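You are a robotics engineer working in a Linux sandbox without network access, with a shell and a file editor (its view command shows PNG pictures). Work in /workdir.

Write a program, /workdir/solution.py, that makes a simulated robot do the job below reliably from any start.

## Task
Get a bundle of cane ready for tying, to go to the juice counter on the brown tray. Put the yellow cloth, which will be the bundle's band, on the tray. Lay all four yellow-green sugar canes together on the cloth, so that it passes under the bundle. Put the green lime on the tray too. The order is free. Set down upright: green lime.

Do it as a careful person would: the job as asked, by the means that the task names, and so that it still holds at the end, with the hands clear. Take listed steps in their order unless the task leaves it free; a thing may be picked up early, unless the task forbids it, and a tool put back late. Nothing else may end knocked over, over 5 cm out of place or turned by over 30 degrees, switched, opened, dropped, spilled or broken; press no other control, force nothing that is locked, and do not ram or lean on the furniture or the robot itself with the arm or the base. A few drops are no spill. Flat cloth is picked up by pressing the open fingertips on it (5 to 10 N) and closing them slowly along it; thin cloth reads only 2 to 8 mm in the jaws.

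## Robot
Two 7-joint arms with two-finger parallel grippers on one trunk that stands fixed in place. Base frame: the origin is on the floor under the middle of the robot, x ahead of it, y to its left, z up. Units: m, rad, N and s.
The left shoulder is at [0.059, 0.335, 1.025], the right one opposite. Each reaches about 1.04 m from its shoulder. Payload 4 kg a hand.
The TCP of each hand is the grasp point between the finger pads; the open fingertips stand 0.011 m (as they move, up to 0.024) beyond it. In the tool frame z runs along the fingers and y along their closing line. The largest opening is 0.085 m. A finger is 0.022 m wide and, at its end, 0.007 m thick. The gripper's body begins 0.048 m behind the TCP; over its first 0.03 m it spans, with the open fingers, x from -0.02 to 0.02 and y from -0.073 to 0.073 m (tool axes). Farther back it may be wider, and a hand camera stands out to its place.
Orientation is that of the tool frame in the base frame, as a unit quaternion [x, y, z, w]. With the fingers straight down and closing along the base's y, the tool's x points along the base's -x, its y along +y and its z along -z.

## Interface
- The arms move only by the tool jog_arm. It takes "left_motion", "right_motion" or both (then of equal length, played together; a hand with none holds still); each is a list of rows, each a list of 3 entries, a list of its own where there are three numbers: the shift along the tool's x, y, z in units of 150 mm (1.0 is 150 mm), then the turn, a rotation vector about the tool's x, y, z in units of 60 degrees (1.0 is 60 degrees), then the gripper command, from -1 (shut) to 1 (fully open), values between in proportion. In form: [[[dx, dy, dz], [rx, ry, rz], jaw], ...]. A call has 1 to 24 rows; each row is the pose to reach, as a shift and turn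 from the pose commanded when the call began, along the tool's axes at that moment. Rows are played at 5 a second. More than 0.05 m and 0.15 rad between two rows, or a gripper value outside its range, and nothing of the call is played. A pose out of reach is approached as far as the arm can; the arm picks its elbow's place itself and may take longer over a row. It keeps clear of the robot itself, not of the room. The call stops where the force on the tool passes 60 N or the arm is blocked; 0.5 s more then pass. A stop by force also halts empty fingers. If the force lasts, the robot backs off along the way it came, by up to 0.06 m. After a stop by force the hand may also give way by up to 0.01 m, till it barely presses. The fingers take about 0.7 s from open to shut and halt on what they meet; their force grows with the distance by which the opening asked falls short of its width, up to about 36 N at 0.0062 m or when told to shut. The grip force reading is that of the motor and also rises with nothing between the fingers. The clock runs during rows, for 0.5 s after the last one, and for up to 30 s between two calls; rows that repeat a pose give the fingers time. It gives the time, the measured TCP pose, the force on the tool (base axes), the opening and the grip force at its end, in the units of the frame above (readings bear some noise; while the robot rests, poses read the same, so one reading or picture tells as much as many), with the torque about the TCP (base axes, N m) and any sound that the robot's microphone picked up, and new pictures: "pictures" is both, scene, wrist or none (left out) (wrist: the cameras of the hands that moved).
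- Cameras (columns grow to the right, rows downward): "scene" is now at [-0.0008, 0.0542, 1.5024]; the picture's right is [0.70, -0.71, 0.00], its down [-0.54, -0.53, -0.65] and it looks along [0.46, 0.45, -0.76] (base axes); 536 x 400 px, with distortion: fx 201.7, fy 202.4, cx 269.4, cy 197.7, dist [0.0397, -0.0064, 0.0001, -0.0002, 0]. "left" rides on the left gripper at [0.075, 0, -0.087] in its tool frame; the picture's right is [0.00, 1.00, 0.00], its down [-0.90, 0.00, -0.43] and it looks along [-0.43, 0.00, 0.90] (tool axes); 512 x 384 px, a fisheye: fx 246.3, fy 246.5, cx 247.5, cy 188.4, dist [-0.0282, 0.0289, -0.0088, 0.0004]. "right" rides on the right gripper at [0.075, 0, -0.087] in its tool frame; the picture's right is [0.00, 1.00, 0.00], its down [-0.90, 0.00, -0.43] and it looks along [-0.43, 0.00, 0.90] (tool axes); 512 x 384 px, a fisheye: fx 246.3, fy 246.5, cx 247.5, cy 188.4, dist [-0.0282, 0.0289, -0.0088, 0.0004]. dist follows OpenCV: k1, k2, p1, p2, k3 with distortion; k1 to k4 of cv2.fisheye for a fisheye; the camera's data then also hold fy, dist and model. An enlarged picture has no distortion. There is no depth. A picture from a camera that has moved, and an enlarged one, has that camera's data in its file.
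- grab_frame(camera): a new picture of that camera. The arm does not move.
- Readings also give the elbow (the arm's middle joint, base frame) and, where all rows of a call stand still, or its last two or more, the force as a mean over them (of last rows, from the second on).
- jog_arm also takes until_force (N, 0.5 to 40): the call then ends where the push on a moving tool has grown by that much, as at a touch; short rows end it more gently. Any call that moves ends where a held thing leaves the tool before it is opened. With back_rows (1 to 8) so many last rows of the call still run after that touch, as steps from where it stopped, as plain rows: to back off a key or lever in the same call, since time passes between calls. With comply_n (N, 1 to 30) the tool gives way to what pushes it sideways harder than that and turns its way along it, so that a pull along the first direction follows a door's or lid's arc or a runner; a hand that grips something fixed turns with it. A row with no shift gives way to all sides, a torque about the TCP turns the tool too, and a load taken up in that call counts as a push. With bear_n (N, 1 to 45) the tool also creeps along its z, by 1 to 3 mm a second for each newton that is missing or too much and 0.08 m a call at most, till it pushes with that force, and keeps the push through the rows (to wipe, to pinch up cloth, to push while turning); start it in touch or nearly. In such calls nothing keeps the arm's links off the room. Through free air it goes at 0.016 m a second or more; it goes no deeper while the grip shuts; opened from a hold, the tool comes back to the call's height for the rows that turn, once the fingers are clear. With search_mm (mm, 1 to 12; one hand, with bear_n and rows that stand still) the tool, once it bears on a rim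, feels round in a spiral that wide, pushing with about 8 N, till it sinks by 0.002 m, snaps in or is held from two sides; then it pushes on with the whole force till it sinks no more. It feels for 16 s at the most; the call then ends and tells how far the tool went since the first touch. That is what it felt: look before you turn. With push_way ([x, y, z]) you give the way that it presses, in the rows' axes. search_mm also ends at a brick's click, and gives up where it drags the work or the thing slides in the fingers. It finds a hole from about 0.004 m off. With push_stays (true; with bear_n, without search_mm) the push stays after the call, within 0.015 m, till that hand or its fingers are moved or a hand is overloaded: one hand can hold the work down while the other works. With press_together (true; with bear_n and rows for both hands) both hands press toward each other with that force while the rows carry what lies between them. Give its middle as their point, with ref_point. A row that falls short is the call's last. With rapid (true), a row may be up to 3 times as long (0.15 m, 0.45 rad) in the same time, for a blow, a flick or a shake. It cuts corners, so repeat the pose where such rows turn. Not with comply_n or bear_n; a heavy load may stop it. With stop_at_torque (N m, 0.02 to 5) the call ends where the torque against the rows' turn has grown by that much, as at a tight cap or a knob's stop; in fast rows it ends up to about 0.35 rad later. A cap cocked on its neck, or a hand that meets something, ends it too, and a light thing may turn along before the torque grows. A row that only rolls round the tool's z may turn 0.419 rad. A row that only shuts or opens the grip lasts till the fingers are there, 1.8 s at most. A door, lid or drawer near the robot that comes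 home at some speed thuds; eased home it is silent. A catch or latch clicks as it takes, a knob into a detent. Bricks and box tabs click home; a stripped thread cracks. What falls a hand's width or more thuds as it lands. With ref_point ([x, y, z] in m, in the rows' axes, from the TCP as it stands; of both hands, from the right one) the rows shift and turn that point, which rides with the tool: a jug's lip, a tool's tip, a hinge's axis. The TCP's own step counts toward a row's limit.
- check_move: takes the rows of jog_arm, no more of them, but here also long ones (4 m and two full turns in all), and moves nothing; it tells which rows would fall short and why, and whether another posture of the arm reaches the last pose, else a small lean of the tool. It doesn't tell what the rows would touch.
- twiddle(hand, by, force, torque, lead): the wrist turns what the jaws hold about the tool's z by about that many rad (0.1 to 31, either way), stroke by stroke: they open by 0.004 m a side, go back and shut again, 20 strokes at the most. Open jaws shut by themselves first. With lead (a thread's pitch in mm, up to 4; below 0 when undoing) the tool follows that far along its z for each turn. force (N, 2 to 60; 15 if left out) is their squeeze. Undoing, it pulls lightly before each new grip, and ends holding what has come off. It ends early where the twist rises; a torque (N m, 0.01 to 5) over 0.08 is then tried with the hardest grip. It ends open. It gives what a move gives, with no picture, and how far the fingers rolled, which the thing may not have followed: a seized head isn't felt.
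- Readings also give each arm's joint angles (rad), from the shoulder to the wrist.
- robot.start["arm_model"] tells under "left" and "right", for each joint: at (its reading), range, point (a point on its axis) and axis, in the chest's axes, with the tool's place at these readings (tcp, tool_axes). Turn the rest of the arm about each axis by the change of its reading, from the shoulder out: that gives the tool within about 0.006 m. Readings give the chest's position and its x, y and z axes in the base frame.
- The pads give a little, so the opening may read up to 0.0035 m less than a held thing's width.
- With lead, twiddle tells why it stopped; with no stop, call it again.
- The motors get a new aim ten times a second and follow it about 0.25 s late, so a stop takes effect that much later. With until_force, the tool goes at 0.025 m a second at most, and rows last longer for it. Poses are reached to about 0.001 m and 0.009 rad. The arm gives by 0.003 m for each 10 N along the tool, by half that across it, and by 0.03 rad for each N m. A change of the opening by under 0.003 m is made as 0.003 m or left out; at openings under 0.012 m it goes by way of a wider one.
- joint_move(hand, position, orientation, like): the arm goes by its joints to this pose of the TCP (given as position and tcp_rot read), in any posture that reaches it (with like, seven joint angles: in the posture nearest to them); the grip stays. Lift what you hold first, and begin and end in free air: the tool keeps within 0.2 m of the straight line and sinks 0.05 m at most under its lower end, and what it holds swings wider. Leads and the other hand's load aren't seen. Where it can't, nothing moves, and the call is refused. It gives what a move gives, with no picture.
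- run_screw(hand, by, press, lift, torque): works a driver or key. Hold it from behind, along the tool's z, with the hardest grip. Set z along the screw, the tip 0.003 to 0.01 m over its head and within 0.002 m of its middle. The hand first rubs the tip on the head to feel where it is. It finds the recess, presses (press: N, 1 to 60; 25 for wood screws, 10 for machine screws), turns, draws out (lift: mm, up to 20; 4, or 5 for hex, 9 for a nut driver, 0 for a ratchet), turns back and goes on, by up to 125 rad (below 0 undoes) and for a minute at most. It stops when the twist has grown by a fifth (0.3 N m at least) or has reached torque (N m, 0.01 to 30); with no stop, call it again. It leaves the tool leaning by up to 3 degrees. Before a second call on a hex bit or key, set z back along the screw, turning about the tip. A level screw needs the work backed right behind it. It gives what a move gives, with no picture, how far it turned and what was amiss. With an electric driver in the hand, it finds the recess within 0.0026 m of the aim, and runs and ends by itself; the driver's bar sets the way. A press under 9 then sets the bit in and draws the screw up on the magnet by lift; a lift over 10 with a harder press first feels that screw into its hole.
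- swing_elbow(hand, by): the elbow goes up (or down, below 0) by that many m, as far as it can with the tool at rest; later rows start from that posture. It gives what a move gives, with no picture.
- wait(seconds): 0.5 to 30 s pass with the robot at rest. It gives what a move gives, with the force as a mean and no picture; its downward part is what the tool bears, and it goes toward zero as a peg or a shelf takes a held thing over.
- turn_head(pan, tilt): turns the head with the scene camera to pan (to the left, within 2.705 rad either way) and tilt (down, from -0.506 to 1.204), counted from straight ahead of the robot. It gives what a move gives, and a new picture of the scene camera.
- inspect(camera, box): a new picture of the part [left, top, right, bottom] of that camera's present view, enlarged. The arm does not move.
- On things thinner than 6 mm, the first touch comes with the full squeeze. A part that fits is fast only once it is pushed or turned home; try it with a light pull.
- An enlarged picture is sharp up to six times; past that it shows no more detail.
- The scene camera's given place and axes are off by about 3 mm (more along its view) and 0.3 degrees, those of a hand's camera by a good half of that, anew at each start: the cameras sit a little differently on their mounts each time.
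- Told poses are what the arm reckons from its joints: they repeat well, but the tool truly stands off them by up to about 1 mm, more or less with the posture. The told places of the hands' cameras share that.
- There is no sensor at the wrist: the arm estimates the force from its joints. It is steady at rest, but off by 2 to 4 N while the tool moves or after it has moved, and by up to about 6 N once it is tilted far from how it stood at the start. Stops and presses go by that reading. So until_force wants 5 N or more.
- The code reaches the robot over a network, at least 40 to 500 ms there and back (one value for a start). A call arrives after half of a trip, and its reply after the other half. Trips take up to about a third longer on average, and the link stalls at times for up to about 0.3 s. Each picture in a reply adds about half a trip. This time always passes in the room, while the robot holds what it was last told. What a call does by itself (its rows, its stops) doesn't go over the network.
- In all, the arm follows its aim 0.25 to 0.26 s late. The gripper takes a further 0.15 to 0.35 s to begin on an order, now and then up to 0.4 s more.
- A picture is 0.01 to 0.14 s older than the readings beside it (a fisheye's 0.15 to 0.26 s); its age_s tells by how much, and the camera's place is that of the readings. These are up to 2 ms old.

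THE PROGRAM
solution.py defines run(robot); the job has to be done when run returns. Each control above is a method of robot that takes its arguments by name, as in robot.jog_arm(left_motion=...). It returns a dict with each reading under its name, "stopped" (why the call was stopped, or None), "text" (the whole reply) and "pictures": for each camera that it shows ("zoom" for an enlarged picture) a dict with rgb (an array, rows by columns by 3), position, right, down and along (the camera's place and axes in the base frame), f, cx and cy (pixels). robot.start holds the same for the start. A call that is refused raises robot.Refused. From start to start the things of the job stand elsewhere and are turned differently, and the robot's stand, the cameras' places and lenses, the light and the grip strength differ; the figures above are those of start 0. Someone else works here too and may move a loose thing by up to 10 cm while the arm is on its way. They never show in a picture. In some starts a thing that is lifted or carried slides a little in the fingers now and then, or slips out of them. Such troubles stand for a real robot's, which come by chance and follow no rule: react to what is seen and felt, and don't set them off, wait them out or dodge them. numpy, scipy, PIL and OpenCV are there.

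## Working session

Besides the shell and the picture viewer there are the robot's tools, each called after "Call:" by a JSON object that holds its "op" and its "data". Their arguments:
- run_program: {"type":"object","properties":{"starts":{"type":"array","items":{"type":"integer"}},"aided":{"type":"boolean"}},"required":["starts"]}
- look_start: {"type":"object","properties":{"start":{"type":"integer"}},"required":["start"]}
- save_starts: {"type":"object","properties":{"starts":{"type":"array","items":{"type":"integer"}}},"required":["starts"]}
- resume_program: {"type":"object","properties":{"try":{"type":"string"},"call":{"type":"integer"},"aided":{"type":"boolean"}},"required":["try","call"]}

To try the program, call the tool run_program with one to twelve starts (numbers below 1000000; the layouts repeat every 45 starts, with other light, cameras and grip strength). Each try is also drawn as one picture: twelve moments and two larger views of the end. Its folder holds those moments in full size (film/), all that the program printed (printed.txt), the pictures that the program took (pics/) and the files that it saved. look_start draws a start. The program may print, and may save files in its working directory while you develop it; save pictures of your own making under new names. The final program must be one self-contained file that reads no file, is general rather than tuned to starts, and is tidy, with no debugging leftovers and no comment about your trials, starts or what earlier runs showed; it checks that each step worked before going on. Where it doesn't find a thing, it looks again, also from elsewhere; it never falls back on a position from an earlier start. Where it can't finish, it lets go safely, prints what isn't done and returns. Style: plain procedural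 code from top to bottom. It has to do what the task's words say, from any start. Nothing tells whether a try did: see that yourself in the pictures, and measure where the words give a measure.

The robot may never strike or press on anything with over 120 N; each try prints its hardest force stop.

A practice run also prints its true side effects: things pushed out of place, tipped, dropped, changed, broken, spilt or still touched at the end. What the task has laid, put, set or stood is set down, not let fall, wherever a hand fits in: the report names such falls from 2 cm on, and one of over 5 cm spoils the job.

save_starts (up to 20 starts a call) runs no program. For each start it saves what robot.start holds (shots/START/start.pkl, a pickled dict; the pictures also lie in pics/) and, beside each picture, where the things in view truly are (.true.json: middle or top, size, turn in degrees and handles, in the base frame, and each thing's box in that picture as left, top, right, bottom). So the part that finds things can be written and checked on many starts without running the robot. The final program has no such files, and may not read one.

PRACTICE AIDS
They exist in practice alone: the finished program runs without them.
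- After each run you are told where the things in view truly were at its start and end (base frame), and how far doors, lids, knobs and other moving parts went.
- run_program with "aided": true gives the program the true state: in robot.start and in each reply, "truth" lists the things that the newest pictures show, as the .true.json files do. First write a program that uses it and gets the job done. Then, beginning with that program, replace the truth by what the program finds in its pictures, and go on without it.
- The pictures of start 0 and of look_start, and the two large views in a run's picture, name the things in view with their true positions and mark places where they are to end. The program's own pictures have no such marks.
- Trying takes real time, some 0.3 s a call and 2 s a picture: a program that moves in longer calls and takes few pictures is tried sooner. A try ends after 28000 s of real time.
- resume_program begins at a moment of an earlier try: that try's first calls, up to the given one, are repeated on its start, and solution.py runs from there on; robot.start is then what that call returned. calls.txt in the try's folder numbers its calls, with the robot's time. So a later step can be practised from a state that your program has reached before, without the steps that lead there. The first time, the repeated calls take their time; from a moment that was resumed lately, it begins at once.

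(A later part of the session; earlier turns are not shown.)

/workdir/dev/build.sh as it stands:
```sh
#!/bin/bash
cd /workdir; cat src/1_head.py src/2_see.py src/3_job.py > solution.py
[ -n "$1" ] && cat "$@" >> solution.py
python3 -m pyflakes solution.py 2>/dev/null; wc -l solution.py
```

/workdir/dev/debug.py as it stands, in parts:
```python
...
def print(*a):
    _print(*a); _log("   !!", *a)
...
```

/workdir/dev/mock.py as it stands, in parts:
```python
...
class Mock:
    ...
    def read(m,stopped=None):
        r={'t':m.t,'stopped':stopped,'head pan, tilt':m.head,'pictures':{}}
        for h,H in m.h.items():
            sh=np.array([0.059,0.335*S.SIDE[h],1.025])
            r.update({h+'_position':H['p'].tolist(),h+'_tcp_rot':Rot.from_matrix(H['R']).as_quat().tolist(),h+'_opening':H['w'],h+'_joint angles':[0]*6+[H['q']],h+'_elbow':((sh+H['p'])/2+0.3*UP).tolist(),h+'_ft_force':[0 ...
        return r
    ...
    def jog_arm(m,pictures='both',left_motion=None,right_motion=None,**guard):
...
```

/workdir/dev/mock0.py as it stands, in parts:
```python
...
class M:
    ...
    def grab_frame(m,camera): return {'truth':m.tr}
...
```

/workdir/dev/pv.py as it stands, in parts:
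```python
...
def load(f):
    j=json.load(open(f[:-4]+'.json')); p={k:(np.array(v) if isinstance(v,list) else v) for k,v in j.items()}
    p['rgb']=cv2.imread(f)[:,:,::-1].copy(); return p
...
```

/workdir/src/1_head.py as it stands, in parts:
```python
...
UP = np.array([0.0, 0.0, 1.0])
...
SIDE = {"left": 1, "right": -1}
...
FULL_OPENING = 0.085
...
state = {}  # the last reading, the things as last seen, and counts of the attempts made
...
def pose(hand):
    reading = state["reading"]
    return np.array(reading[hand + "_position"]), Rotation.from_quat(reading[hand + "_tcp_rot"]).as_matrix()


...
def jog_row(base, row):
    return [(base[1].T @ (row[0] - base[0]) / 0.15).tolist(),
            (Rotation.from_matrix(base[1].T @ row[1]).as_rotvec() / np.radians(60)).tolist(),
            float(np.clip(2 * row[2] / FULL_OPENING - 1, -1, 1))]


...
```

Call:
{"op": "run_program", "data": {"starts": [90,137,98,104,83,81,77,79,116,157,75,82], "aided": true}}

```text
start 90: the program ran to its end; ended at 251 s after 96 calls; force stops 0; side effects: lime1 tipped; picture: runs/029_start90/film.png
truly, at the start (base frame, m): yellow wiping cloth middle [0.459, 0.456, 0.901], its own corners [[0.3, 0.459, 0.901], [0.45, 0.301, 0.902], [0.61, 0.452, 0.901], [0.46, 0.61, 0.902]], 100% lying open; tray1 top [0.226, 0.707, 0.904], turned -135.0 degrees; sugar cane middle [0.643, 0.417, 0.914], turned -45.0 degrees; sugar cane middle [0.689, 0.371, 0.914], turned -45.0 degrees; sugar cane middle [0.735, 0.325, 0.914], turned -45.0 degrees; sugar cane middle [0.778, 0.283, 0.914], turned -45.0 degrees; green lime middle [0.82, 0.568, 0.926], turned 142.0 degrees; serving tray middle [0.226, 0.707, 0.909], turned -135.0 degrees; kitchen scale tare button middle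 [0.427, 0.802, 0.919], slid to -0.0 (shut 0.0, open 0.002); spray bottle middle [0.668, 0.739, 1.035], turned -45.0 degrees
truly, at the end (base frame, m): yellow wiping cloth middle [0.264, 0.672, 0.905], its own corners [[0.113, 0.659, 0.905], [0.251, 0.528, 0.906], [0.407, 0.683, 0.905], [0.266, 0.814, 0.905]], 92% lying open; tray1 top [0.226, 0.707, 0.904], turned -135.0 degrees; sugar cane middle [0.235, 0.702, 0.919], turned -45.0 degrees; sugar cane middle [0.255, 0.682, 0.919], turned -45.0 degrees; sugar cane middle [0.275, 0.661, 0.919], turned -45.0 degrees; sugar cane middle [0.296, 0.641, 0.919], turned -45.0 degrees; green lime middle [0.166, 0.826, 0.927], turned -117.0 degrees; serving tray middle [0.226, 0.707, 0.909], turned -135.0 degrees; kitchen scale tare button middle [0.427, 0.802, 0.919], slid to -0.0 (shut 0.0, open 0.002); washed lettuce middle [-0.095, 0.937, 0.93], turned -64.0 degrees; kitchen scale middle [0.449, 0.902, 0.909], turned -45.0 degrees; side plate middle [-0.095, 0.937, 0.91], turned 72.0 degrees; vegetable bench top drawer middle [0.223, 0.718, 0.717], slid to 0.0 (shut 0.0, open 0.432); salad spinner crank middle [0.231, 1.105, 0.938], turned to 0.0 degrees (shut 0.0, open 360.0)
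truly, parts that move: kitchen scale tare button slides from 0 (shut) to 2 (open) mm: -0 at the start, -0 to -0 on the way, -0 at the end; vegetable bench top drawer slides from 0 (shut) to 432 (open) mm: 0 at the start, 0 to 0 on the way, 0 at the end; salad spinner crank turns from 0 (shut) to 360 (open) degrees: 0 at the start, 0 to 0 on the way, 0 at the end; sanitiser dispenser button slides from 0 (shut) to 4 (open) mm: -0 at the start, -0 to -0 on the way, -0 at the end; salad spinner basket turns from 0 (shut) to 360 (open) degrees: 0 at the start, 0 to 0 on the way, 0 at the end; salad spinner lid turns from 0 (shut) to 85 (open) degrees: -0 at the start, -0 to -0 on the way, -0 at the end
done

start 137: the program ran to its end; ended at 312 s after 110 calls; force stops 0; side effects: none; picture: runs/029_start137/film.png
truly, at the start (base frame, m): yellow wiping cloth middle [0.598, -0.176, 0.901], its own corners [[0.6, -0.017, 0.901], [0.442, -0.167, 0.902], [0.593, -0.327, 0.901], [0.751, -0.177, 0.902]], 100% lying open; tray1 top [0.873, 0.134, 0.904], turned 47.0 degrees; sugar cane middle [0.559, -0.361, 0.914], turned -135.0 degrees; sugar cane middle [0.513, -0.407, 0.914], turned -135.0 degrees; sugar cane middle [0.467, -0.453, 0.914], turned -135.0 degrees; sugar cane middle [0.424, -0.495, 0.914], turned -135.0 degrees; green lime middle [0.805, -0.544, 0.926], turned 12.0 degrees; sanitiser dispenser button middle [0.713, -0.572, 1.345], slid to -0.0 (shut 0.0, open 0.004)
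truly, at the end (base frame, m): yellow wiping cloth middle [0.9, 0.105, 0.905], its own corners [[0.884, 0.251, 0.905], [0.755, 0.123, 0.906], [0.905, -0.038, 0.905], [1.041, 0.098, 0.905]], 90% lying open; tray1 top [0.873, 0.134, 0.904], turned 47.0 degrees; sugar cane middle [0.932, 0.138, 0.919], turned -134.0 degrees; sugar cane middle [0.913, 0.116, 0.919], turned -134.0 degrees; sugar cane middle [0.893, 0.095, 0.919], turned -134.0 degrees; sugar cane middle [0.873, 0.074, 0.919], turned -134.0 degrees; green lime middle [0.823, 0.286, 0.93], turned 103.0 degrees; sanitiser dispenser button middle [0.713, -0.572, 1.345], slid to -0.0 (shut 0.0, open 0.004)
truly, parts that move: sanitiser dispenser button slides from 0 (shut) to 4 (open) mm: -0 at the start, -0 to -0 on the way, -0 at the end; kitchen scale tare button slides from 0 (shut) to 2 (open) mm: -0 at the start, -0 to -0 on the way, -0 at the end; vegetable bench top drawer slides from 0 (shut) to 432 (open) mm: 0 at the start, 0 to 0 on the way, 0 at the end; salad spinner crank turns from 0 (shut) to 360 (open) degrees: 0 at the start, 0 to 0 on the way, 0 at the end; vegetable bench middle drawer slides from 0 (shut) to 432 (open) mm: 0 at the start, 0 to 0 on the way, 0 at the end; spray bottle trigger turns from 0 (shut) to 20 (open) degrees: -0 at the start, -0 to -0 on the way, -0 at the end; salad spinner basket turns from 0 (shut) to 360 (open) degrees: 0 at the start, 0 to 0 on the way, 0 at the end
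done

start 98: the program ran to its end; ended at 324 s after 114 calls; force stops 0; side effects: none; picture: runs/029_start98/film.png
truly, at the start (base frame, m): yellow wiping cloth middle [0.668, -0.176, 0.901], its own corners [[0.671, -0.017, 0.901], [0.513, -0.167, 0.902], [0.664, -0.327, 0.901], [0.822, -0.177, 0.902]], 100% lying open; sugar cane middle [0.629, -0.361, 0.914], turned -135.0 degrees; sugar cane middle [0.583, -0.407, 0.914], turned -135.0 degrees; sugar cane middle [0.537, -0.453, 0.914], turned -135.0 degrees; sugar cane middle [0.495, -0.495, 0.914], turned -135.0 degrees; green lime middle [0.846, -0.542, 0.926], turned 12.0 degrees
truly, at the end (base frame, m): yellow wiping cloth middle [0.828, 0.019, 0.905], its own corners [[0.812, 0.166, 0.905], [0.685, 0.033, 0.906], [0.842, -0.121, 0.905], [0.967, 0.016, 0.905]], 87% lying open; tray1 top [0.87, 0.073, 0.904], turned 136.0 degrees; sugar cane middle [0.856, 0.056, 0.919], turned -134.0 degrees; sugar cane middle [0.835, 0.035, 0.92], turned -134.0 degrees; sugar cane middle [0.816, 0.014, 0.92], turned -134.0 degrees; sugar cane middle [0.796, -0.007, 0.919], turned -134.0 degrees; green lime middle [0.931, 0.191, 0.93], turned 117.0 degrees
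truly, parts that move: kitchen scale tare button slides from 0 (shut) to 2 (open) mm: -0 at the start, -0 to -0 on the way, -0 at the end; vegetable bench top drawer slides from 0 (shut) to 432 (open) mm: 0 at the start, 0 to 0 on the way, 0 at the end; salad spinner crank turns from 0 (shut) to 360 (open) degrees: 0 at the start, 0 to 0 on the way, 0 at the end; sanitiser dispenser button slides from 0 (shut) to 4 (open) mm: -0 at the start, -0 to -0 on the way, -0 at the end; spray bottle trigger turns from 0 (shut) to 20 (open) degrees: -0 at the start, -0 to -0 on the way, -0 at the end
done

start 104: the program ran to its end; ended at 298 s after 101 calls; force stops 0; side effects: none; picture: runs/029_start104/film.png
truly, at the start (base frame, m): yellow wiping cloth middle [0.598, -0.176, 0.901], its own corners [[0.6, -0.017, 0.901], [0.442, -0.167, 0.902], [0.593, -0.327, 0.901], [0.751, -0.177, 0.902]], 100% lying open; tray1 top [0.842, 0.046, 0.904], turned -43.0 degrees; sugar cane middle [0.559, -0.361, 0.914], turned -135.0 degrees; sugar cane middle [0.513, -0.407, 0.914], turned -135.0 degrees; sugar cane middle [0.467, -0.453, 0.914], turned -135.0 degrees; sugar cane middle [0.424, -0.495, 0.914], turned -135.0 degrees; green lime middle [0.827, -0.527, 0.926], turned 127.0 degrees; sanitiser dispenser button middle [0.713, -0.572, 1.345], slid to -0.0 (shut 0.0, open 0.004)
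truly, at the end (base frame, m): yellow wiping cloth middle [0.803, -0.004, 0.905], its own corners [[0.782, 0.144, 0.905], [0.661, 0.009, 0.906], [0.817, -0.146, 0.905], [0.942, -0.004, 0.906]], 89% lying open; tray1 top [0.842, 0.046, 0.904], turned -43.0 degrees; sugar cane middle [0.827, 0.03, 0.919], turned -134.0 degrees; sugar cane middle [0.807, 0.01, 0.919], turned -134.0 degrees; sugar cane middle [0.789, -0.012, 0.919], turned -134.0 degrees; sugar cane middle [0.771, -0.035, 0.919], turned -134.0 degrees; green lime middle [0.903, 0.159, 0.93], turned -158.0 degrees; sanitiser dispenser button middle [0.713, -0.572, 1.345], slid to -0.0 (shut 0.0, open 0.004)
truly, parts that move: sanitiser dispenser button slides from 0 (shut) to 4 (open) mm: -0 at the start, -0 to -0 on the way, -0 at the end; kitchen scale tare button slides from 0 (shut) to 2 (open) mm: -0 at the start, -0 to -0 on the way, -0 at the end; vegetable bench top drawer slides from 0 (shut) to 432 (open) mm: 0 at the start, 0 to 0 on the way, 0 at the end; spray bottle trigger turns from 0 (shut) to 20 (open) degrees: -0 at the start, -0 to -0 on the way, -0 at the end; salad spinner crank turns from 0 (shut) to 360 (open) degrees: 0 at the start, 0 to 0 on the way, 0 at the end
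done

start 83: the program ran to its end; ended at 339 s after 130 calls; force stops 0; side effects: none; picture: runs/029_start83/film.png
truly, at the start (base frame, m): yellow wiping cloth middle [0.647, -0.002, 0.901], its own corners [[0.536, 0.112, 0.901], [0.531, -0.106, 0.902], [0.751, -0.112, 0.901], [0.756, 0.106, 0.902]], 100% lying open; tray1 top [0.66, 0.34, 0.904], turned 180.0 degrees; sugar cane middle [0.75, -0.16, 0.914], turned -90.0 degrees; sugar cane middle [0.75, -0.225, 0.914], turned -90.0 degrees; sugar cane middle [0.75, -0.29, 0.914], turned -90.0 degrees; sugar cane middle [0.75, -0.35, 0.914], turned -90.0 degrees; green lime middle [0.972, -0.175, 0.926], turned -139.0 degrees
truly, at the end (base frame, m): yellow wiping cloth middle [0.663, 0.283, 0.905], its own corners [[0.55, 0.385, 0.905], [0.549, 0.189, 0.906], [0.769, 0.187, 0.905], [0.766, 0.381, 0.906]], 93% lying open; tray1 top [0.66, 0.34, 0.904], turned 180.0 degrees; sugar cane middle [0.66, 0.33, 0.919], turned -91.0 degrees; sugar cane middle [0.659, 0.301, 0.919], turned -91.0 degrees; sugar cane middle [0.662, 0.272, 0.919], turned -91.0 degrees; sugar cane middle [0.66, 0.244, 0.919], turned -91.0 degrees; green lime middle [0.709, 0.466, 0.93], turned -53.0 degrees; washed lettuce middle [0.595, 0.73, 0.93], turned -109.0 degrees; side plate middle [0.595, 0.73, 0.91], turned 27.0 degrees; serving tray middle [0.66, 0.34, 0.909], turned 180.0 degrees
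truly, parts that move: kitchen scale tare button slides from 0 (shut) to 2 (open) mm: -0 at the start, -0 to -0 on the way, -0 at the end; vegetable bench top drawer slides from 0 (shut) to 432 (open) mm: 0 at the start, 0 to 0 on the way, 0 at the end; salad spinner crank turns from 0 (shut) to 360 (open) degrees: 0 at the start, 0 to 0 on the way, 0 at the end; sanitiser dispenser button slides from 0 (shut) to 4 (open) mm: -0 at the start, -0 to -0 on the way, -0 at the end; salad spinner basket turns from 0 (shut) to 360 (open) degrees: 0 at the start, 0 to 0 on the way, 0 at the end; salad spinner lid turns from 0 (shut) to 85 (open) degrees: -0 at the start, -0 to -0 on the way, -0 at the end
done

start 81: the program ran to its end; ended at 336 s after 121 calls; force stops 0; side effects: none; picture: runs/029_start81/film.png
truly, at the start (base frame, m): yellow wiping cloth middle [0.697, -0.002, 0.901], its own corners [[0.586, 0.112, 0.901], [0.581, -0.106, 0.902], [0.801, -0.112, 0.901], [0.806, 0.106, 0.902]], 100% lying open; tray1 top [0.699, 0.378, 0.904], turned 176.0 degrees; sugar cane middle [0.8, -0.16, 0.914], turned -90.0 degrees; sugar cane middle [0.8, -0.225, 0.914], turned -90.0 degrees; sugar cane middle [0.8, -0.29, 0.914], turned -90.0 degrees; sugar cane middle [0.8, -0.35, 0.914], turned -90.0 degrees; green lime middle [0.938, -0.001, 0.926], turned -125.0 degrees
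truly, at the end (base frame, m): yellow wiping cloth middle [0.695, 0.319, 0.906], its own corners [[0.586, 0.416, 0.905], [0.578, 0.24, 0.906], [0.797, 0.225, 0.905], [0.801, 0.404, 0.906]], 85% lying open; tray1 top [0.699, 0.378, 0.904], turned 176.0 degrees; sugar cane middle [0.7, 0.36, 0.919], turned -93.0 degrees; sugar cane middle [0.694, 0.331, 0.919], turned -92.0 degrees; sugar cane middle [0.696, 0.301, 0.919], turned -93.0 degrees; sugar cane middle [0.694, 0.272, 0.919], turned -93.0 degrees; green lime middle [0.75, 0.502, 0.93], turned -93.0 degrees; washed lettuce middle [0.645, 0.73, 0.93], turned -109.0 degrees; side plate middle [0.645, 0.73, 0.91], turned 27.0 degrees; serving tray middle [0.699, 0.378, 0.909], turned 176.0 degrees
truly, parts that move: kitchen scale tare button slides from 0 (shut) to 2 (open) mm: -0 at the start, -0 to -0 on the way, -0 at the end; vegetable bench top drawer slides from 0 (shut) to 432 (open) mm: 0 at the start, 0 to 0 on the way, 0 at the end; spray bottle trigger turns from 0 (shut) to 20 (open) degrees: -0 at the start, -0 to -0 on the way, -0 at the end; salad spinner crank turns from 0 (shut) to 360 (open) degrees: 0 at the start, 0 to 0 on the way, 0 at the end; vegetable bench middle drawer slides from 0 (shut) to 432 (open) mm: 0 at the start, 0 to 0 on the way, 0 at the end; sanitiser dispenser button slides from 0 (shut) to 4 (open) mm: -0 at the start, -0 to -0 on the way, -0 at the end; salad spinner basket turns from 0 (shut) to 360 (open) degrees: 0 at the start, 0 to 0 on the way, 0 at the end; salad spinner lid turns from 0 (shut) to 85 (open) degrees: -0 at the start, -0 to -0 on the way, -0 at the end
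done

start 77: the program ran to its end; ended at 360 s after 131 calls; force stops 0; side effects: none; picture: runs/029_start77/film.png
truly, at the start (base frame, m): yellow wiping cloth middle [0.647, -0.002, 0.901], its own corners [[0.536, 0.113, 0.901], [0.531, -0.105, 0.902], [0.751, -0.112, 0.901], [0.756, 0.106, 0.902]], 100% lying open; tray1 top [0.661, 0.368, 0.904], turned 179.0 degrees; sugar cane middle [0.75, -0.16, 0.914], turned -90.0 degrees; sugar cane middle [0.75, -0.225, 0.914], turned -90.0 degrees; sugar cane middle [0.75, -0.29, 0.914], turned -90.0 degrees; sugar cane middle [0.75, -0.35, 0.914], turned -90.0 degrees; green lime middle [0.977, -0.202, 0.926], turned 153.0 degrees; serving tray middle [0.661, 0.368, 0.909], turned 179.0 degrees
truly, at the end (base frame, m): yellow wiping cloth middle [0.664, 0.31, 0.905], its own corners [[0.548, 0.408, 0.905], [0.553, 0.214, 0.906], [0.773, 0.22, 0.905], [0.765, 0.405, 0.906]], 90% lying open; tray1 top [0.661, 0.368, 0.904], turned 179.0 degrees; sugar cane middle [0.662, 0.357, 0.919], turned -91.0 degrees; sugar cane middle [0.666, 0.329, 0.919], turned -91.0 degrees; sugar cane middle [0.665, 0.3, 0.919], turned -91.0 degrees; sugar cane middle [0.664, 0.27, 0.919], turned -91.0 degrees; green lime middle [0.706, 0.494, 0.93], turned 175.0 degrees; washed lettuce middle [0.595, 0.73, 0.93], turned -109.0 degrees; side plate middle [0.595, 0.73, 0.91], turned 27.0 degrees; serving tray middle [0.661, 0.368, 0.909], turned 179.0 degrees
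truly, parts that move: kitchen scale tare button slides from 0 (shut) to 2 (open) mm: -0 at the start, -0 to -0 on the way, -0 at the end; vegetable bench top drawer slides from 0 (shut) to 432 (open) mm: 0 at the start, 0 to 0 on the way, 0 at the end; spray bottle trigger turns from 0 (shut) to 20 (open) degrees: -0 at the start, -0 to -0 on the way, -0 at the end; salad spinner crank turns from 0 (shut) to 360 (open) degrees: 0 at the start, 0 to 0 on the way, 0 at the end; vegetable bench middle drawer slides from 0 (shut) to 432 (open) mm: 0 at the start, 0 to 0 on the way, 0 at the end; sanitiser dispenser button slides from 0 (shut) to 4 (open) mm: -0 at the start, -0 to -0 on the way, -0 at the end; salad spinner basket turns from 0 (shut) to 360 (open) degrees: 0 at the start, 0 to 0 on the way, 0 at the end; salad spinner lid turns from 0 (shut) to 85 (open) degrees: -0 at the start, -0 to -0 on the way, -0 at the end
done

start 79: the program ran to its end; ended at 360 s after 123 calls; force stops 0; side effects: none; picture: runs/029_start79/film.png
truly, at the start (base frame, m): yellow wiping cloth middle [0.647, -0.002, 0.901], its own corners [[0.536, 0.112, 0.901], [0.531, -0.106, 0.902], [0.751, -0.112, 0.901], [0.756, 0.106, 0.902]], 100% lying open; tray1 top [0.611, 0.362, 0.904], turned 87.0 degrees; sugar cane middle [0.75, -0.16, 0.914], turned -90.0 degrees; sugar cane middle [0.75, -0.225, 0.914], turned -90.0 degrees; sugar cane middle [0.75, -0.29, 0.914], turned -90.0 degrees; sugar cane middle [0.75, -0.35, 0.914], turned -90.0 degrees; green lime middle [0.915, -0.05, 0.926], turned 93.0 degrees; serving tray middle [0.611, 0.362, 0.909], turned 87.0 degrees
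truly, at the end (base frame, m): yellow wiping cloth middle [0.57, 0.377, 0.905], its own corners [[0.463, 0.476, 0.905], [0.451, 0.3, 0.906], [0.669, 0.277, 0.905], [0.679, 0.46, 0.906]], 86% lying open; tray1 top [0.611, 0.362, 0.904], turned 87.0 degrees; sugar cane middle [0.575, 0.418, 0.919], turned -93.0 degrees; sugar cane middle [0.574, 0.389, 0.919], turned -93.0 degrees; sugar cane middle [0.57, 0.361, 0.919], turned -93.0 degrees; sugar cane middle [0.57, 0.331, 0.919], turned -93.0 degrees; green lime middle [0.761, 0.427, 0.93], turned 121.0 degrees; washed lettuce middle [0.595, 0.73, 0.93], turned -109.0 degrees; side plate middle [0.595, 0.73, 0.91], turned 27.0 degrees; serving tray middle [0.611, 0.362, 0.909], turned 87.0 degrees
truly, parts that move: kitchen scale tare button slides from 0 (shut) to 2 (open) mm: -0 at the start, -0 to -0 on the way, -0 at the end; vegetable bench top drawer slides from 0 (shut) to 432 (open) mm: 0 at the start, 0 to 0 on the way, 0 at the end; spray bottle trigger turns from 0 (shut) to 20 (open) degrees: -0 at the start, -0 to -0 on the way, -0 at the end; salad spinner crank turns from 0 (shut) to 360 (open) degrees: 0 at the start, 0 to 0 on the way, 0 at the end; vegetable bench middle drawer slides from 0 (shut) to 432 (open) mm: 0 at the start, 0 to 0 on the way, 0 at the end; sanitiser dispenser button slides from 0 (shut) to 4 (open) mm: -0 at the start, -0 to -0 on the way, -0 at the end; salad spinner basket turns from 0 (shut) to 360 (open) degrees: 0 at the start, 0 to 0 on the way, 0 at the end; salad spinner lid turns from 0 (shut) to 85 (open) degrees: -0 at the start, -0 to -0 on the way, -0 at the end
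done

start 116: the program ran to its end; ended at 340 s after 132 calls; force stops 0; side effects: none; picture: runs/029_start116/film.png
truly, at the start (base frame, m): yellow wiping cloth middle [0.647, -0.002, 0.901], its own corners [[0.536, 0.112, 0.901], [0.531, -0.106, 0.902], [0.751, -0.112, 0.901], [0.756, 0.106, 0.902]], 100% lying open; tray1 top [0.66, 0.34, 0.904], turned 180.0 degrees; sugar cane middle [0.75, -0.16, 0.914], turned -90.0 degrees; sugar cane middle [0.75, -0.225, 0.914], turned -90.0 degrees; sugar cane middle [0.75, -0.29, 0.914], turned -90.0 degrees; sugar cane middle [0.75, -0.35, 0.914], turned -90.0 degrees; green lime middle [0.948, -0.055, 0.926], turned -31.0 degrees
truly, at the end (base frame, m): yellow wiping cloth middle [0.663, 0.274, 0.906], its own corners [[0.549, 0.37, 0.905], [0.55, 0.186, 0.906], [0.769, 0.181, 0.905], [0.765, 0.369, 0.906]], 88% lying open; tray1 top [0.66, 0.34, 0.904], turned 180.0 degrees; sugar cane middle [0.662, 0.313, 0.919], turned -91.0 degrees; sugar cane middle [0.663, 0.284, 0.919], turned -91.0 degrees; sugar cane middle [0.661, 0.255, 0.919], turned -91.0 degrees; sugar cane middle [0.664, 0.226, 0.92], turned -91.0 degrees; green lime middle [0.705, 0.463, 0.93], turned 8.0 degrees; washed lettuce middle [0.595, 0.73, 0.93], turned -109.0 degrees; side plate middle [0.595, 0.73, 0.91], turned 27.0 degrees; serving tray middle [0.66, 0.34, 0.909], turned 180.0 degrees
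truly, parts that move: kitchen scale tare button slides from 0 (shut) to 2 (open) mm: -0 at the start, -0 to -0 on the way, -0 at the end; vegetable bench top drawer slides from 0 (shut) to 432 (open) mm: 0 at the start, 0 to 0 on the way, 0 at the end; spray bottle trigger turns from 0 (shut) to 20 (open) degrees: -0 at the start, -0 to -0 on the way, -0 at the end; salad spinner crank turns from 0 (shut) to 360 (open) degrees: 0 at the start, 0 to 0 on the way, 0 at the end; sanitiser dispenser button slides from 0 (shut) to 4 (open) mm: -0 at the start, -0 to -0 on the way, -0 at the end; salad spinner basket turns from 0 (shut) to 360 (open) degrees: 0 at the start, 0 to 0 on the way, 0 at the end; salad spinner lid turns from 0 (shut) to 85 (open) degrees: -0 at the start, -0 to -0 on the way, -0 at the end
done

start 157: the program ran to its end; ended at 445 s after 159 calls; force stops 0; side effects: none; picture: runs/029_start157/film.png
truly, at the start (base frame, m): yellow wiping cloth middle [0.647, -0.002, 0.901], its own corners [[0.536, 0.113, 0.901], [0.531, -0.105, 0.902], [0.751, -0.112, 0.901], [0.756, 0.106, 0.902]], 100% lying open; tray1 top [0.643, 0.363, 0.904], turned 3.0 degrees; sugar cane middle [0.75, -0.16, 0.914], turned -90.0 degrees; sugar cane middle [0.75, -0.225, 0.914], turned -90.0 degrees; sugar cane middle [0.75, -0.29, 0.914], turned -90.0 degrees; sugar cane middle [0.75, -0.35, 0.914], turned -90.0 degrees; green lime middle [0.988, -0.168, 0.926], turned 106.0 degrees; serving tray middle [0.643, 0.363, 0.909], turned 3.0 degrees
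truly, at the end (base frame, m): yellow wiping cloth middle [0.648, 0.282, 0.905], its own corners [[0.526, 0.374, 0.905], [0.544, 0.179, 0.906], [0.763, 0.191, 0.905], [0.743, 0.391, 0.906]], 94% lying open; tray1 top [0.643, 0.363, 0.904], turned 3.0 degrees; sugar cane middle [0.644, 0.324, 0.919], turned -87.0 degrees; sugar cane middle [0.647, 0.294, 0.92], turned -87.0 degrees; sugar cane middle [0.651, 0.265, 0.919], turned -87.0 degrees; sugar cane middle [0.652, 0.236, 0.919], turned -87.0 degrees; green lime middle [0.679, 0.491, 0.93], turned 140.0 degrees; washed lettuce middle [0.595, 0.73, 0.93], turned -109.0 degrees; side plate middle [0.595, 0.73, 0.91], turned 27.0 degrees; serving tray middle [0.643, 0.363, 0.909], turned 3.0 degrees
truly, parts that move: kitchen scale tare button slides from 0 (shut) to 2 (open) mm: -0 at the start, -0 to -0 on the way, -0 at the end; vegetable bench top drawer slides from 0 (shut) to 432 (open) mm: 0 at the start, 0 to 0 on the way, 0 at the end; salad spinner crank turns from 0 (shut) to 360 (open) degrees: 0 at the start, 0 to 0 on the way, 0 at the end; vegetable bench middle drawer slides from 0 (shut) to 432 (open) mm: 0 at the start, 0 to 0 on the way, 0 at the end; sanitiser dispenser button slides from 0 (shut) to 4 (open) mm: -0 at the start, -0 to -0 on the way, -0 at the end; spray bottle trigger turns from 0 (shut) to 20 (open) degrees: -0 at the start, -0 to -0 on the way, -0 at the end; salad spinner basket turns from 0 (shut) to 360 (open) degrees: 0 at the start, 0 to 0 on the way, 0 at the end; salad spinner lid turns from 0 (shut) to 85 (open) degrees: -0 at the start, -0 to -0 on the way, -0 at the end
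the pinch caught no cloth; looking again
no hand gets at the lime; looking again
done

start 75: the program ran to its end; ended at 347 s after 130 calls; force stops 0; side effects: none; picture: runs/029_start75/film.png
truly, at the start (base frame, m): yellow wiping cloth middle [0.647, 0.048, 0.901], its own corners [[0.536, 0.162, 0.901], [0.531, -0.056, 0.902], [0.751, -0.062, 0.901], [0.756, 0.156, 0.902]], 100% lying open; tray1 top [0.626, 0.41, 0.904], turned 10.0 degrees; sugar cane middle [0.75, -0.11, 0.914], turned -90.0 degrees; sugar cane middle [0.75, -0.175, 0.914], turned -90.0 degrees; sugar cane middle [0.75, -0.24, 0.914], turned -90.0 degrees; sugar cane middle [0.75, -0.3, 0.914], turned -90.0 degrees; green lime middle [0.935, -0.1, 0.926], turned 88.0 degrees
truly, at the end (base frame, m): yellow wiping cloth middle [0.637, 0.356, 0.906], its own corners [[0.508, 0.432, 0.905], [0.544, 0.248, 0.906], [0.76, 0.287, 0.905], [0.723, 0.465, 0.905]], 88% lying open; tray1 top [0.626, 0.41, 0.904], turned 10.0 degrees; sugar cane middle [0.628, 0.395, 0.919], turned -81.0 degrees; sugar cane middle [0.636, 0.367, 0.919], turned -81.0 degrees; sugar cane middle [0.64, 0.339, 0.919], turned -81.0 degrees; sugar cane middle [0.646, 0.31, 0.919], turned -81.0 degrees; green lime middle [0.648, 0.543, 0.93], turned 138.0 degrees; washed lettuce middle [0.595, 0.78, 0.93], turned -109.0 degrees; side plate middle [0.595, 0.78, 0.91], turned 27.0 degrees; serving tray middle [0.626, 0.41, 0.909], turned 10.0 degrees
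truly, parts that move: kitchen scale tare button slides from 0 (shut) to 2 (open) mm: -0 at the start, -0 to -0 on the way, -0 at the end; vegetable bench top drawer slides from 0 (shut) to 432 (open) mm: 0 at the start, 0 to 0 on the way, 0 at the end; spray bottle trigger turns from 0 (shut) to 20 (open) degrees: -0 at the start, -0 to -0 on the way, -0 at the end; salad spinner crank turns from 0 (shut) to 360 (open) degrees: 0 at the start, 0 to 0 on the way, 0 at the end; vegetable bench middle drawer slides from 0 (shut) to 432 (open) mm: 0 at the start, 0 to 0 on the way, 0 at the end; sanitiser dispenser button slides from 0 (shut) to 4 (open) mm: -0 at the start, -0 to -0 on the way, -0 at the end; salad spinner basket turns from 0 (shut) to 360 (open) degrees: 0 at the start, 0 to 0 on the way, 0 at the end
done

start 82: the program ran to its end; ended at 303 s after 120 calls; force stops 0; side effects: none; picture: runs/029_start82/film.png
truly, at the start (base frame, m): yellow wiping cloth middle [0.697, -0.002, 0.901], its own corners [[0.586, 0.113, 0.901], [0.581, -0.105, 0.902], [0.801, -0.112, 0.901], [0.806, 0.106, 0.902]], 100% lying open; tray1 top [0.71, 0.34, 0.904], turned -180.0 degrees; sugar cane middle [0.8, -0.16, 0.914], turned -90.0 degrees; sugar cane middle [0.8, -0.225, 0.914], turned -90.0 degrees; sugar cane middle [0.8, -0.29, 0.914], turned -90.0 degrees; sugar cane middle [0.8, -0.35, 0.914], turned -90.0 degrees; green lime middle [0.944, 0.163, 0.926], turned -105.0 degrees; serving tray middle [0.71, 0.34, 0.909], turned -180.0 degrees
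truly, at the end (base frame, m): yellow wiping cloth middle [0.713, 0.279, 0.905], its own corners [[0.6, 0.378, 0.905], [0.599, 0.188, 0.906], [0.819, 0.188, 0.905], [0.815, 0.375, 0.906]], 90% lying open; tray1 top [0.71, 0.34, 0.904], turned 180.0 degrees; sugar cane middle [0.713, 0.322, 0.919], turned -90.0 degrees; sugar cane middle [0.711, 0.293, 0.919], turned -90.0 degrees; sugar cane middle [0.71, 0.264, 0.919], turned -90.0 degrees; sugar cane middle [0.712, 0.236, 0.919], turned -90.0 degrees; green lime middle [0.753, 0.466, 0.93], turned -84.0 degrees; washed lettuce middle [0.645, 0.73, 0.93], turned -109.0 degrees; side plate middle [0.645, 0.73, 0.91], turned 27.0 degrees; serving tray middle [0.71, 0.34, 0.909], turned 180.0 degrees
truly, parts that move: kitchen scale tare button slides from 0 (shut) to 2 (open) mm: -0 at the start, -0 to -0 on the way, -0 at the end; vegetable bench top drawer slides from 0 (shut) to 432 (open) mm: 0 at the start, 0 to 0 on the way, 0 at the end; salad spinner crank turns from 0 (shut) to 360 (open) degrees: 0 at the start, 0 to 0 on the way, 0 at the end; spray bottle trigger turns from 0 (shut) to 20 (open) degrees: -0 at the start, -0 to -0 on the way, -0 at the end; salad spinner basket turns from 0 (shut) to 360 (open) degrees: 0 at the start, 0 to 0 on the way, 0 at the end; salad spinner lid turns from 0 (shut) to 85 (open) degrees: -0 at the start, -0 to -0 on the way, -0 at the end; sanitiser dispenser button slides from 0 (shut) to 4 (open) mm: -0 at the start, -0 to -0 on the way, -0 at the end
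done
```

```bash
cd /workdir; grep -E 'place_lime|L\[|grasp|carry' runs/029_start90/log.txt | head -19 | cut -c1-170 | sed -E 's/@ C.*(L\[)/@ \1/'; echo; grep -B7 -A3 '!! the pinch' runs/029_start157/log.txt | cut -c1-150; grep -B5 '!! no hand' runs/029_start157/log.txt | cut -c1-150
```

```text
   @ C[0.459, 0.456, 0.901] yNone tNone 1.0 T[0.226, 0.707, 0.904] y-135.0 tNone  K[0.643, 0.417, 0.914] y-45.0 t90  K[0.689, 0.371, 0.914] y-45.0 t90  K[0.735, 0.325, 0.
   # plan_carry left h=-0.00 t=1.10 s=0.7 room=0.025 (0.533 0.524 0|0.00 0.00)
   # plan_carry left h=-0.00 t=1.10 s=0.7 room=0.025 (0.533 0.524 0|0.00 0.00)
26 75.3 bring<place_lime l p=[0.708, 0.575, 1.04] w=0.0850 F=[-3.1, -2.9, -0.8] q=[-0.8, 0.5, -0.2, 1.8, -1.9, 0.4, 2.3] 
   # plan_carry left h=-0.00 t=1.04 s=0.8 room=0.023 (0.531 0.527 0|0.00 0.00)
27 77.7 bring<place_lime l p=[0.775, 0.569, 0.973] w=0.0680 F=[-3.2, -2.7, 0.9] q=[-0.6, 0.7, -0.2, 1.6, -1.9, 0.3, 2.3] 
28 78.9 bring<place_lime l p=[0.774, 0.569, 0.974] w=0.0680 F=[-2.7, -2.4, 1.5] q=[-0.6, 0.7, -0.2, 1.6, -1.9, 0.3, 2.3] 
29 82.3 feel_to<grasp l p=[0.819, 0.568, 0.926] w=0.0680 F=[-1.9, -3.7, 0.7] q=[-0.6, 0.9, -0.2, 1.5, -2.0, 0.3, 2.4] 
30 83.7 set_jaws<grasp<bring l p=[0.819, 0.568, 0.927] w=0.0482 F=[-2.3, -3.6, 1.6] q=[-0.6, 0.9, -0.2, 1.5, -2.0, 0.3, 2.4] 
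31 87.4 carry<bring l p=[0.529, 0.527, 0.973] w=0.0482 F=[-1.3, -3.1, -0.1] q=[0.3, 0.4, 0.9, 2.5, -2.7, 0.8, 2.6] 
32 90.5 feel_to<carry l p=[0.529, 0.527, 0.926] w=0.0482 F=[-2.1, -1.8, 0.2] q=[0.0, 0.5, 0.6, 2.5, -2.9, 1.0, 2.8] row 11 (left hand): TOUCH 
33 91.7 set_jaws<carry<bring l p=[0.529, 0.527, 0.926] w=0.0680 F=[-1.8, -1.6, -0.2] q=[0.0, 0.5, 0.6, 2.5, -2.9, 1.0, 2.8] 
   @ L[0.53, 0.528, 0.926] y164.0 t0 
   # plan_carry left h=0.39 t=0.30 s=1.5 room=0.081 (0.167 0.828 0|0.00 0.00)
   # plan_carry left h=0.39 t=0.30 s=1.5 room=0.081 (0.167 0.828 0|0.00 0.00)
38 105.7 bring<place_lime l p=[0.524, 0.524, 1.098] w=0.0850 F=[-1.2, -1.1, 0.8] q=[-0.6, 0.3, -0.3, 1.4, 0.1, 1.2, -0.1] 
   # plan_carry left h=0.39 t=0.30 s=1.5 room=0.079 (0.167 0.828 0|0.00 0.00)
39 107.6 bring<place_lime l p=[0.527, 0.528, 0.993] w=0.0680 F=[-1.1, -0.4, 1.2] q=[-0.6, 0.3, -0.3, 1.7, 0.2, 0.8, -0.1] 
   @ L[0.556, 0.458, 0.923] y178.0 t110 

   # leading_corner 1 depth -0.016
11 33.2 look<lift_corner l p=[0.681, 0.115, 1.003] w=0.0851 F=[0.7, -0.7, 1.6] q=[0.3, 0.8, -0.1, 0.8, 0.1, 1.4, -0.4] 
   # found_again (0.659 -0.004 24|0.80 0.01)
   # leading_corner 1 depth -0.020
12 35.1 press_on<lift_corner l p=[0.693, 0.111, 0.961] w=0.0196 F=[-0.8, 0.7, 0.6] q=[0.3, 0.9, -0.1, 0.8, 0.1, 1.3, -0.4] 
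13 37.8 feel_to<press_on l p=[0.693, 0.111, 0.927] w=0.0196 F=[-0.3, 0.6, 2.8] q=[0.3, 0.9, -0.1, 0.9, 0.1, 1.2, -0.4] row 10 (left hand): TOUCH 
14 49.4 lift_corner<place_cloth l p=[0.694, 0.111, 0.927] w=0.0000 F=[0.4, 0.8, 6.6] q=[0.3, 0.9, -0.1, 0.9, 0.1, 1.2, -0.4] 
   !! the pinch caught no cloth; looking again
15 52.5 look_at_tray<g l p=[0.601, 0.354, 1.126] w=0.0848 F=[0.5, 0.5, 1.3] q=[-0.1, 0.3, -0.0, 1.3, 0.0, 1.2, -0.0] 
   # look_at_tray T (0.647 0.362 -88|0.92 0.00) C (0.663 -0.003 24|0.98 0.02) area 0.57 L (0.988 -0.161 -0|1.00 0.00) K (0.751 -0.153 0|1.00 0.00) (0.
16 55.8 look<place_cloth l p=[0.597, 0.038, 1.096] w=0.0848 F=[-0.5, -0.5, 0.6] q=[0.6, 0.5, -0.1, 1.2, 0.3, 1.2, -0.8] 
   # plan_carry right h=-0.32 t=1.15 s=0.7 room=0.025 (0.787 -0.103 0|0.00 0.00)
61 184.2 bring<place_lime r p=[0.936, -0.153, 0.968] w=0.0684 F=[-1.0, 2.6, 0.4] q=[0.5, 1.1, 0.1, 0.9, 1.3, 0.6, -1.7] 
   @ L[1.068, -0.125, 0.926] y87.0 t0 
   # found_again (1.065 -0.125 -1|0.98 0.02)
   # plan_carry False
   !! no hand gets at the lime; looking again
```

```bash
cd /workdir; cat > dev/e9.py <<'E'

def run(robot):
    start = robot.start
    state.update(reading=start, jaw=dict.fromkeys(SIDE, FULL_OPENING))
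    h = "left"
    def show(r, tag):
        L = [t for t in r.get("truth", []) if t["name"] == "green lime"]
        print(tag, r["t"], np.round(r[h + "_position"], 3), r[h + "_ft_force"], L and (L[0]["centre"], L[0]["yaw"], L[0]["tilt"]))
        return L and np.array(L[0]["centre"])
    c0 = show(robot.grab_frame(camera=h), "start")
    p, R = pose(h)
    for i in range(1, 8):
        r = state["reading"] = robot.jog_arm(left_motion=[jog_row(pose(h), (p - 0.015 * i * UP, R, 0.068))], pictures="wrist")
        c = show(r, "step")
        if len(c) and np.linalg.norm(c - c0) > 0.002:
            break
    for i in range(6):
        show(robot.grab_frame(camera=h), "after")
E
sh dev/build.sh dev/e9.py; for s in 017_start71 020_start72; do grep -E 'place_lime|L\[' runs/$s/log.txt | sed -E 's/@ .*(L\[)/@ \1/' | cut -c1-75 | head -7; done
```

```text
1289 solution.py
   @ L[0.948, -0.055, 0.926] y-31.0 t0 
104 267.6 bring<place_lime r p=[0.852, -0.076, 1.067] w=0.0851 F=[1.0, -0.6
105 270.4 bring<place_lime r p=[0.912, -0.066, 0.98] w=0.0680 F=[1.8, -1.5,
   @ L[0.92, -0.017, 0.926] y-31.0 t0 
107 279.0 bring<place_lime l p=[0.817, -0.008, 1.064] w=0.0848 F=[1.3, 1.0,
108 280.9 bring<place_lime l p=[0.883, -0.01, 0.98] w=0.0680 F=[2.2, 1.7, 2
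109 282.2 bring<place_lime l p=[0.883, -0.012, 0.981] w=0.0680 F=[1.3, 0.0,
   @ L[0.857, -0.042, 0.926] y-134.0 t0 
27 79.3 bring<place_lime l p=[0.798, -0.012, 1.082] w=0.0850 F=[-0.6, -0.4,
28 81.3 bring<place_lime l p=[0.832, -0.029, 0.987] w=0.0679 F=[0.4, 0.2, -
   @ L[0.844, 0.008, 0.926] y-133.0 t0 
29 83.5 bring<place_lime l p=[0.794, 0.032, 1.089] w=0.0850 F=[0.2, -0.7, -
30 85.5 bring<place_lime l p=[0.824, 0.018, 0.989] w=0.0679 F=[-0.5, -0.7, 
31 86.9 bring<place_lime l p=[0.824, 0.017, 0.989] w=0.0679 F=[-0.3, -0.3, 
```

Call:
{"op": "resume_program", "data": {"try": "runs/029_start90", "call": 38, "aided": true}}

```text
start 90: the program crashed; ended at 106 s after 1 calls; force stops 0; side effects: none; picture: runs/030_start90/film.png
truly, at the start (base frame, m): yellow wiping cloth middle [0.459, 0.456, 0.901], its own corners [[0.3, 0.459, 0.901], [0.45, 0.301, 0.902], [0.61, 0.452, 0.901], [0.46, 0.61, 0.902]], 100% lying open; tray1 top [0.226, 0.707, 0.904], turned -135.0 degrees; sugar cane middle [0.643, 0.417, 0.914], turned -45.0 degrees; sugar cane middle [0.689, 0.371, 0.914], turned -45.0 degrees; sugar cane middle [0.735, 0.325, 0.914], turned -45.0 degrees; sugar cane middle [0.778, 0.283, 0.914], turned -45.0 degrees; green lime middle [0.82, 0.568, 0.926], turned 142.0 degrees; serving tray middle [0.226, 0.707, 0.909], turned -135.0 degrees; kitchen scale tare button middle [0.427, 0.802, 0.919], slid to -0.0 (shut 0.0, open 0.002); spray bottle middle [0.668, 0.739, 1.035], turned -45.0 degrees
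truly, at the end (base frame, m): yellow wiping cloth middle [0.267, 0.667, 0.905], its own corners [[0.109, 0.663, 0.905], [0.266, 0.511, 0.906], [0.418, 0.67, 0.905], [0.263, 0.814, 0.905]], 100% lying open; sugar cane middle [0.643, 0.417, 0.914], turned -45.0 degrees; sugar cane middle [0.689, 0.371, 0.914], turned -45.0 degrees; sugar cane middle [0.735, 0.325, 0.914], turned -45.0 degrees; sugar cane middle [0.778, 0.283, 0.914], turned -45.0 degrees; green lime middle [0.53, 0.528, 0.926], turned 164.0 degrees; spray bottle middle [0.668, 0.739, 1.035], turned -45.0 degrees; kitchen scale tare button middle [0.427, 0.802, 0.919], slid to -0.0 (shut 0.0, open 0.002); serving tray middle [0.226, 0.707, 0.909], turned -135.0 degrees; sanitiser dispenser button middle [0.855, 0.572, 1.345], slid to -0.0 (shut 0.0, open 0.004); kitchen scale middle [0.449, 0.902, 0.909], turned -45.0 degrees
truly, parts that move: kitchen scale tare button slides from 0 (shut) to 2 (open) mm: -0 at the start, -0 to -0 on the way, -0 at the end; vegetable bench top drawer slides from 0 (shut) to 432 (open) mm: 0 at the start, 0 to 0 on the way, 0 at the end; salad spinner crank turns from 0 (shut) to 360 (open) degrees: 0 at the start, 0 to 0 on the way, 0 at the end; sanitiser dispenser button slides from 0 (shut) to 4 (open) mm: -0 at the start, -0 to -0 on the way, -0 at the end
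Traceback (most recent call last):
  File "solution.py", line 1281, in run
    c0 = show(robot.grab_frame(camera=h), "start")
  File "solution.py", line 1279, in show
    print(tag, r["t"], np.round(r[h + "_position"], 3), r[h + "_ft_force"], L and (L[0]["centre"], L[0]["yaw"], L[0]["tilt"]))
               ~^^^^^
KeyError: 't'
```

```bash
cd /workdir; sed -i 's/print(tag, r\["t"\], np.round(r\[h + "_position"\], 3), r\[h + "_ft_force"\],/print(tag, r.get("t"), r.get(h + "_position"), r.get(h + "_ft_force"),/' dev/e9.py; sh dev/build.sh dev/e9.py
```

```text
1289 solution.py
```

Call:
{"op": "resume_program", "data": {"try": "runs/029_start90", "call": 38, "aided": true}}

```text
start 90: the program ran to its end; ended at 113 s after 14 calls; force stops 0; side effects: lime1 tipped; picture: runs/031_start90/film.png
truly, at the start (base frame, m): yellow wiping cloth middle [0.459, 0.456, 0.901], its own corners [[0.3, 0.459, 0.901], [0.45, 0.301, 0.902], [0.61, 0.452, 0.901], [0.46, 0.61, 0.902]], 100% lying open; tray1 top [0.226, 0.707, 0.904], turned -135.0 degrees; sugar cane middle [0.643, 0.417, 0.914], turned -45.0 degrees; sugar cane middle [0.689, 0.371, 0.914], turned -45.0 degrees; sugar cane middle [0.735, 0.325, 0.914], turned -45.0 degrees; sugar cane middle [0.778, 0.283, 0.914], turned -45.0 degrees; green lime middle [0.82, 0.568, 0.926], turned 142.0 degrees; serving tray middle [0.226, 0.707, 0.909], turned -135.0 degrees; kitchen scale tare button middle [0.427, 0.802, 0.919], slid to -0.0 (shut 0.0, open 0.002); spray bottle middle [0.668, 0.739, 1.035], turned -45.0 degrees
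truly, at the end (base frame, m): yellow wiping cloth middle [0.267, 0.667, 0.905], its own corners [[0.109, 0.663, 0.905], [0.266, 0.511, 0.906], [0.418, 0.67, 0.905], [0.263, 0.814, 0.905]], 100% lying open; sugar cane middle [0.643, 0.417, 0.914], turned -45.0 degrees; sugar cane middle [0.689, 0.371, 0.914], turned -45.0 degrees; sugar cane middle [0.735, 0.325, 0.914], turned -45.0 degrees; sugar cane middle [0.778, 0.283, 0.914], turned -45.0 degrees; green lime middle [0.556, 0.458, 0.923], turned 178.0 degrees; spray bottle middle [0.668, 0.739, 1.035], turned -45.0 degrees; kitchen scale tare button middle [0.427, 0.802, 0.919], slid to -0.0 (shut 0.0, open 0.002); serving tray middle [0.226, 0.707, 0.909], turned -135.0 degrees; kitchen scale middle [0.449, 0.902, 0.909], turned -45.0 degrees
truly, parts that move: kitchen scale tare button slides from 0 (shut) to 2 (open) mm: -0 at the start, -0 to -0 on the way, -0 at the end; sanitiser dispenser button slides from 0 (shut) to 4 (open) mm: -0 at the start, -0 to -0 on the way, -0 at the end
start None None None ([0.53, 0.528, 0.926], 164.0, 0)
step 107.2 [0.5236, 0.5242, 1.0834] [-0.5, -0.5, 0.1] ([0.53, 0.528, 0.926], 164.0, 0)
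step 108.0 [0.524, 0.5239, 1.0687] [0.9, 0.5, 0.8] ([0.53, 0.528, 0.926], 164.0, 0)
step 108.8 [0.5234, 0.523, 1.0525] [0.8, -0.6, -0.1] ([0.53, 0.528, 0.926], 164.0, 0)
step 109.6 [0.5236, 0.5241, 1.0387] [-1.0, -0.6, 0.3] ([0.53, 0.528, 0.926], 164.0, 0)
step 110.4 [0.5237, 0.5243, 1.0235] [-1.2, -1.0, 1.3] ([0.53, 0.528, 0.926], 164.0, 0)
step 111.2 [0.5241, 0.5245, 1.0079] [-1.4, 0.3, 0.2] ([0.53, 0.528, 0.926], 164.0, 0)
step 112.0 [0.5239, 0.5234, 0.9939] [0.3, 0.4, 0.9] ([0.545, 0.482, 0.927], 164.0, 4)
after None None None ([0.544, 0.477, 0.928], 165.0, 12)
after None None None ([0.547, 0.468, 0.926], 162.0, 48)
after None None None ([0.556, 0.458, 0.923], 178.0, 110)
after None None None ([0.556, 0.458, 0.923], 178.0, 110)
after None None None ([0.556, 0.458, 0.923], 178.0, 110)
after None None None ([0.556, 0.458, 0.923], 178.0, 110)
```

```bash
cd /workdir; ls runs/024_start94/pics | head -30 | tr '\n' ' '; cat dev/pv.py | head -20; cat > /tmp/t.py <<'E'
import glob
exec(open('/workdir/dev/rp.py').read())
rows=[]
lon,lat=np.meshgrid(np.radians(np.arange(-180,180,1.0)),np.radians(np.arange(90,-60,-1.0)))
N=np.dstack([np.cos(lat)*np.cos(lon),np.cos(lat)*np.sin(lon),np.sin(lat)])
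for r,c in (('024',(0.773,0.421,0.927)),('025',(0.773,0.42,0.93))):
    tiles=[]
    for f in sorted(glob.glob(f'runs/{r}_start94/pics/*zoom*.png')):
        P=pv.load(f); rgb=cv2.GaussianBlur(P['rgb'].astype(np.float32),(0,0),3)
        lin=(rgb/255)**2.2
        ratio=(lin[...,0]-1.0*lin[...,2])/np.maximum(lin[...,1]-1.0*lin[...,2],1e-4)
        im=cv2.applyColorMap(np.clip((ratio-0.1)/0.4*255,0,255).astype(np.uint8),cv2.COLORMAP_JET)
        tiles.append(cv2.resize(im,(320,320)))
    rows.append(np.hstack(tiles))
cv2.imwrite('/tmp/v.png',np.vstack(rows))
print({k:v for k,v in P.items() if k!='rgb'})
E
python3 /tmp/t.py
```

```text
063_left.json 063_left.png 064_left.json 064_left.png 065_left.json 065_left.png 066_zoom.json 066_zoom.png 067_left.json 067_left.png 069_zoom.json 069_zoom.png 070_left.json 070_left.png 071_zoom.json 071_zoom.png 072_left.json 072_left.png 074_zoom.json 074_zoom.png 075_left.json 075_left.png 076_zoom.json 076_zoom.png import json,cv2,numpy as np
def load(f):
    j=json.load(open(f[:-4]+'.json')); p={k:(np.array(v) if isinstance(v,list) else v) for k,v in j.items()}
    p['rgb']=cv2.imread(f)[:,:,::-1].copy(); return p
def project(pic,P):
    d=np.asarray(P,float)-pic['position']
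    x,y,z=d@pic['right'],d@pic['down'],d@pic['along']
    k=pic.get('dist'); f=pic['f']; fy=pic.get('fy',f)
    if pic.get('model')=='fisheye':
        r=np.hypot(x,y)+1e-12; t=np.arctan2(r,z); t2=t*t
        s=t*(1+t2*(k[0]+t2*(k[1]+t2*(k[2]+t2*k[3]))))/r; a,b=x*s,y*s; ok=t<1.2
    else:
        zz=np.maximum(z,1e-6); a,b=x/zz,y/zz; r2=a*a+b*b; ok=(z>0)&(r2<3.2)
        if k is not None and len(k):
            s=1+r2*(k[0]+r2*(k[1]+r2*k[4])); a,b=a*s,b*s
    return np.where(ok,f*a+pic['cx'],-1e4),np.where(ok,fy*b+pic['cy'],-1e4)
{'position': array([0.6455, 0.4209, 1.0432]), 'right': array([-0.0059, -1.    , -0.0044]), 'down': array([-0.6607,  0.0072, -0.7507]), 'along': array([ 0.7507, -0.0015, -0.6607]), 'f': 1249.4, 'cx': 253.2, 'cy': 252.5, 'age_s': 0.237}
```

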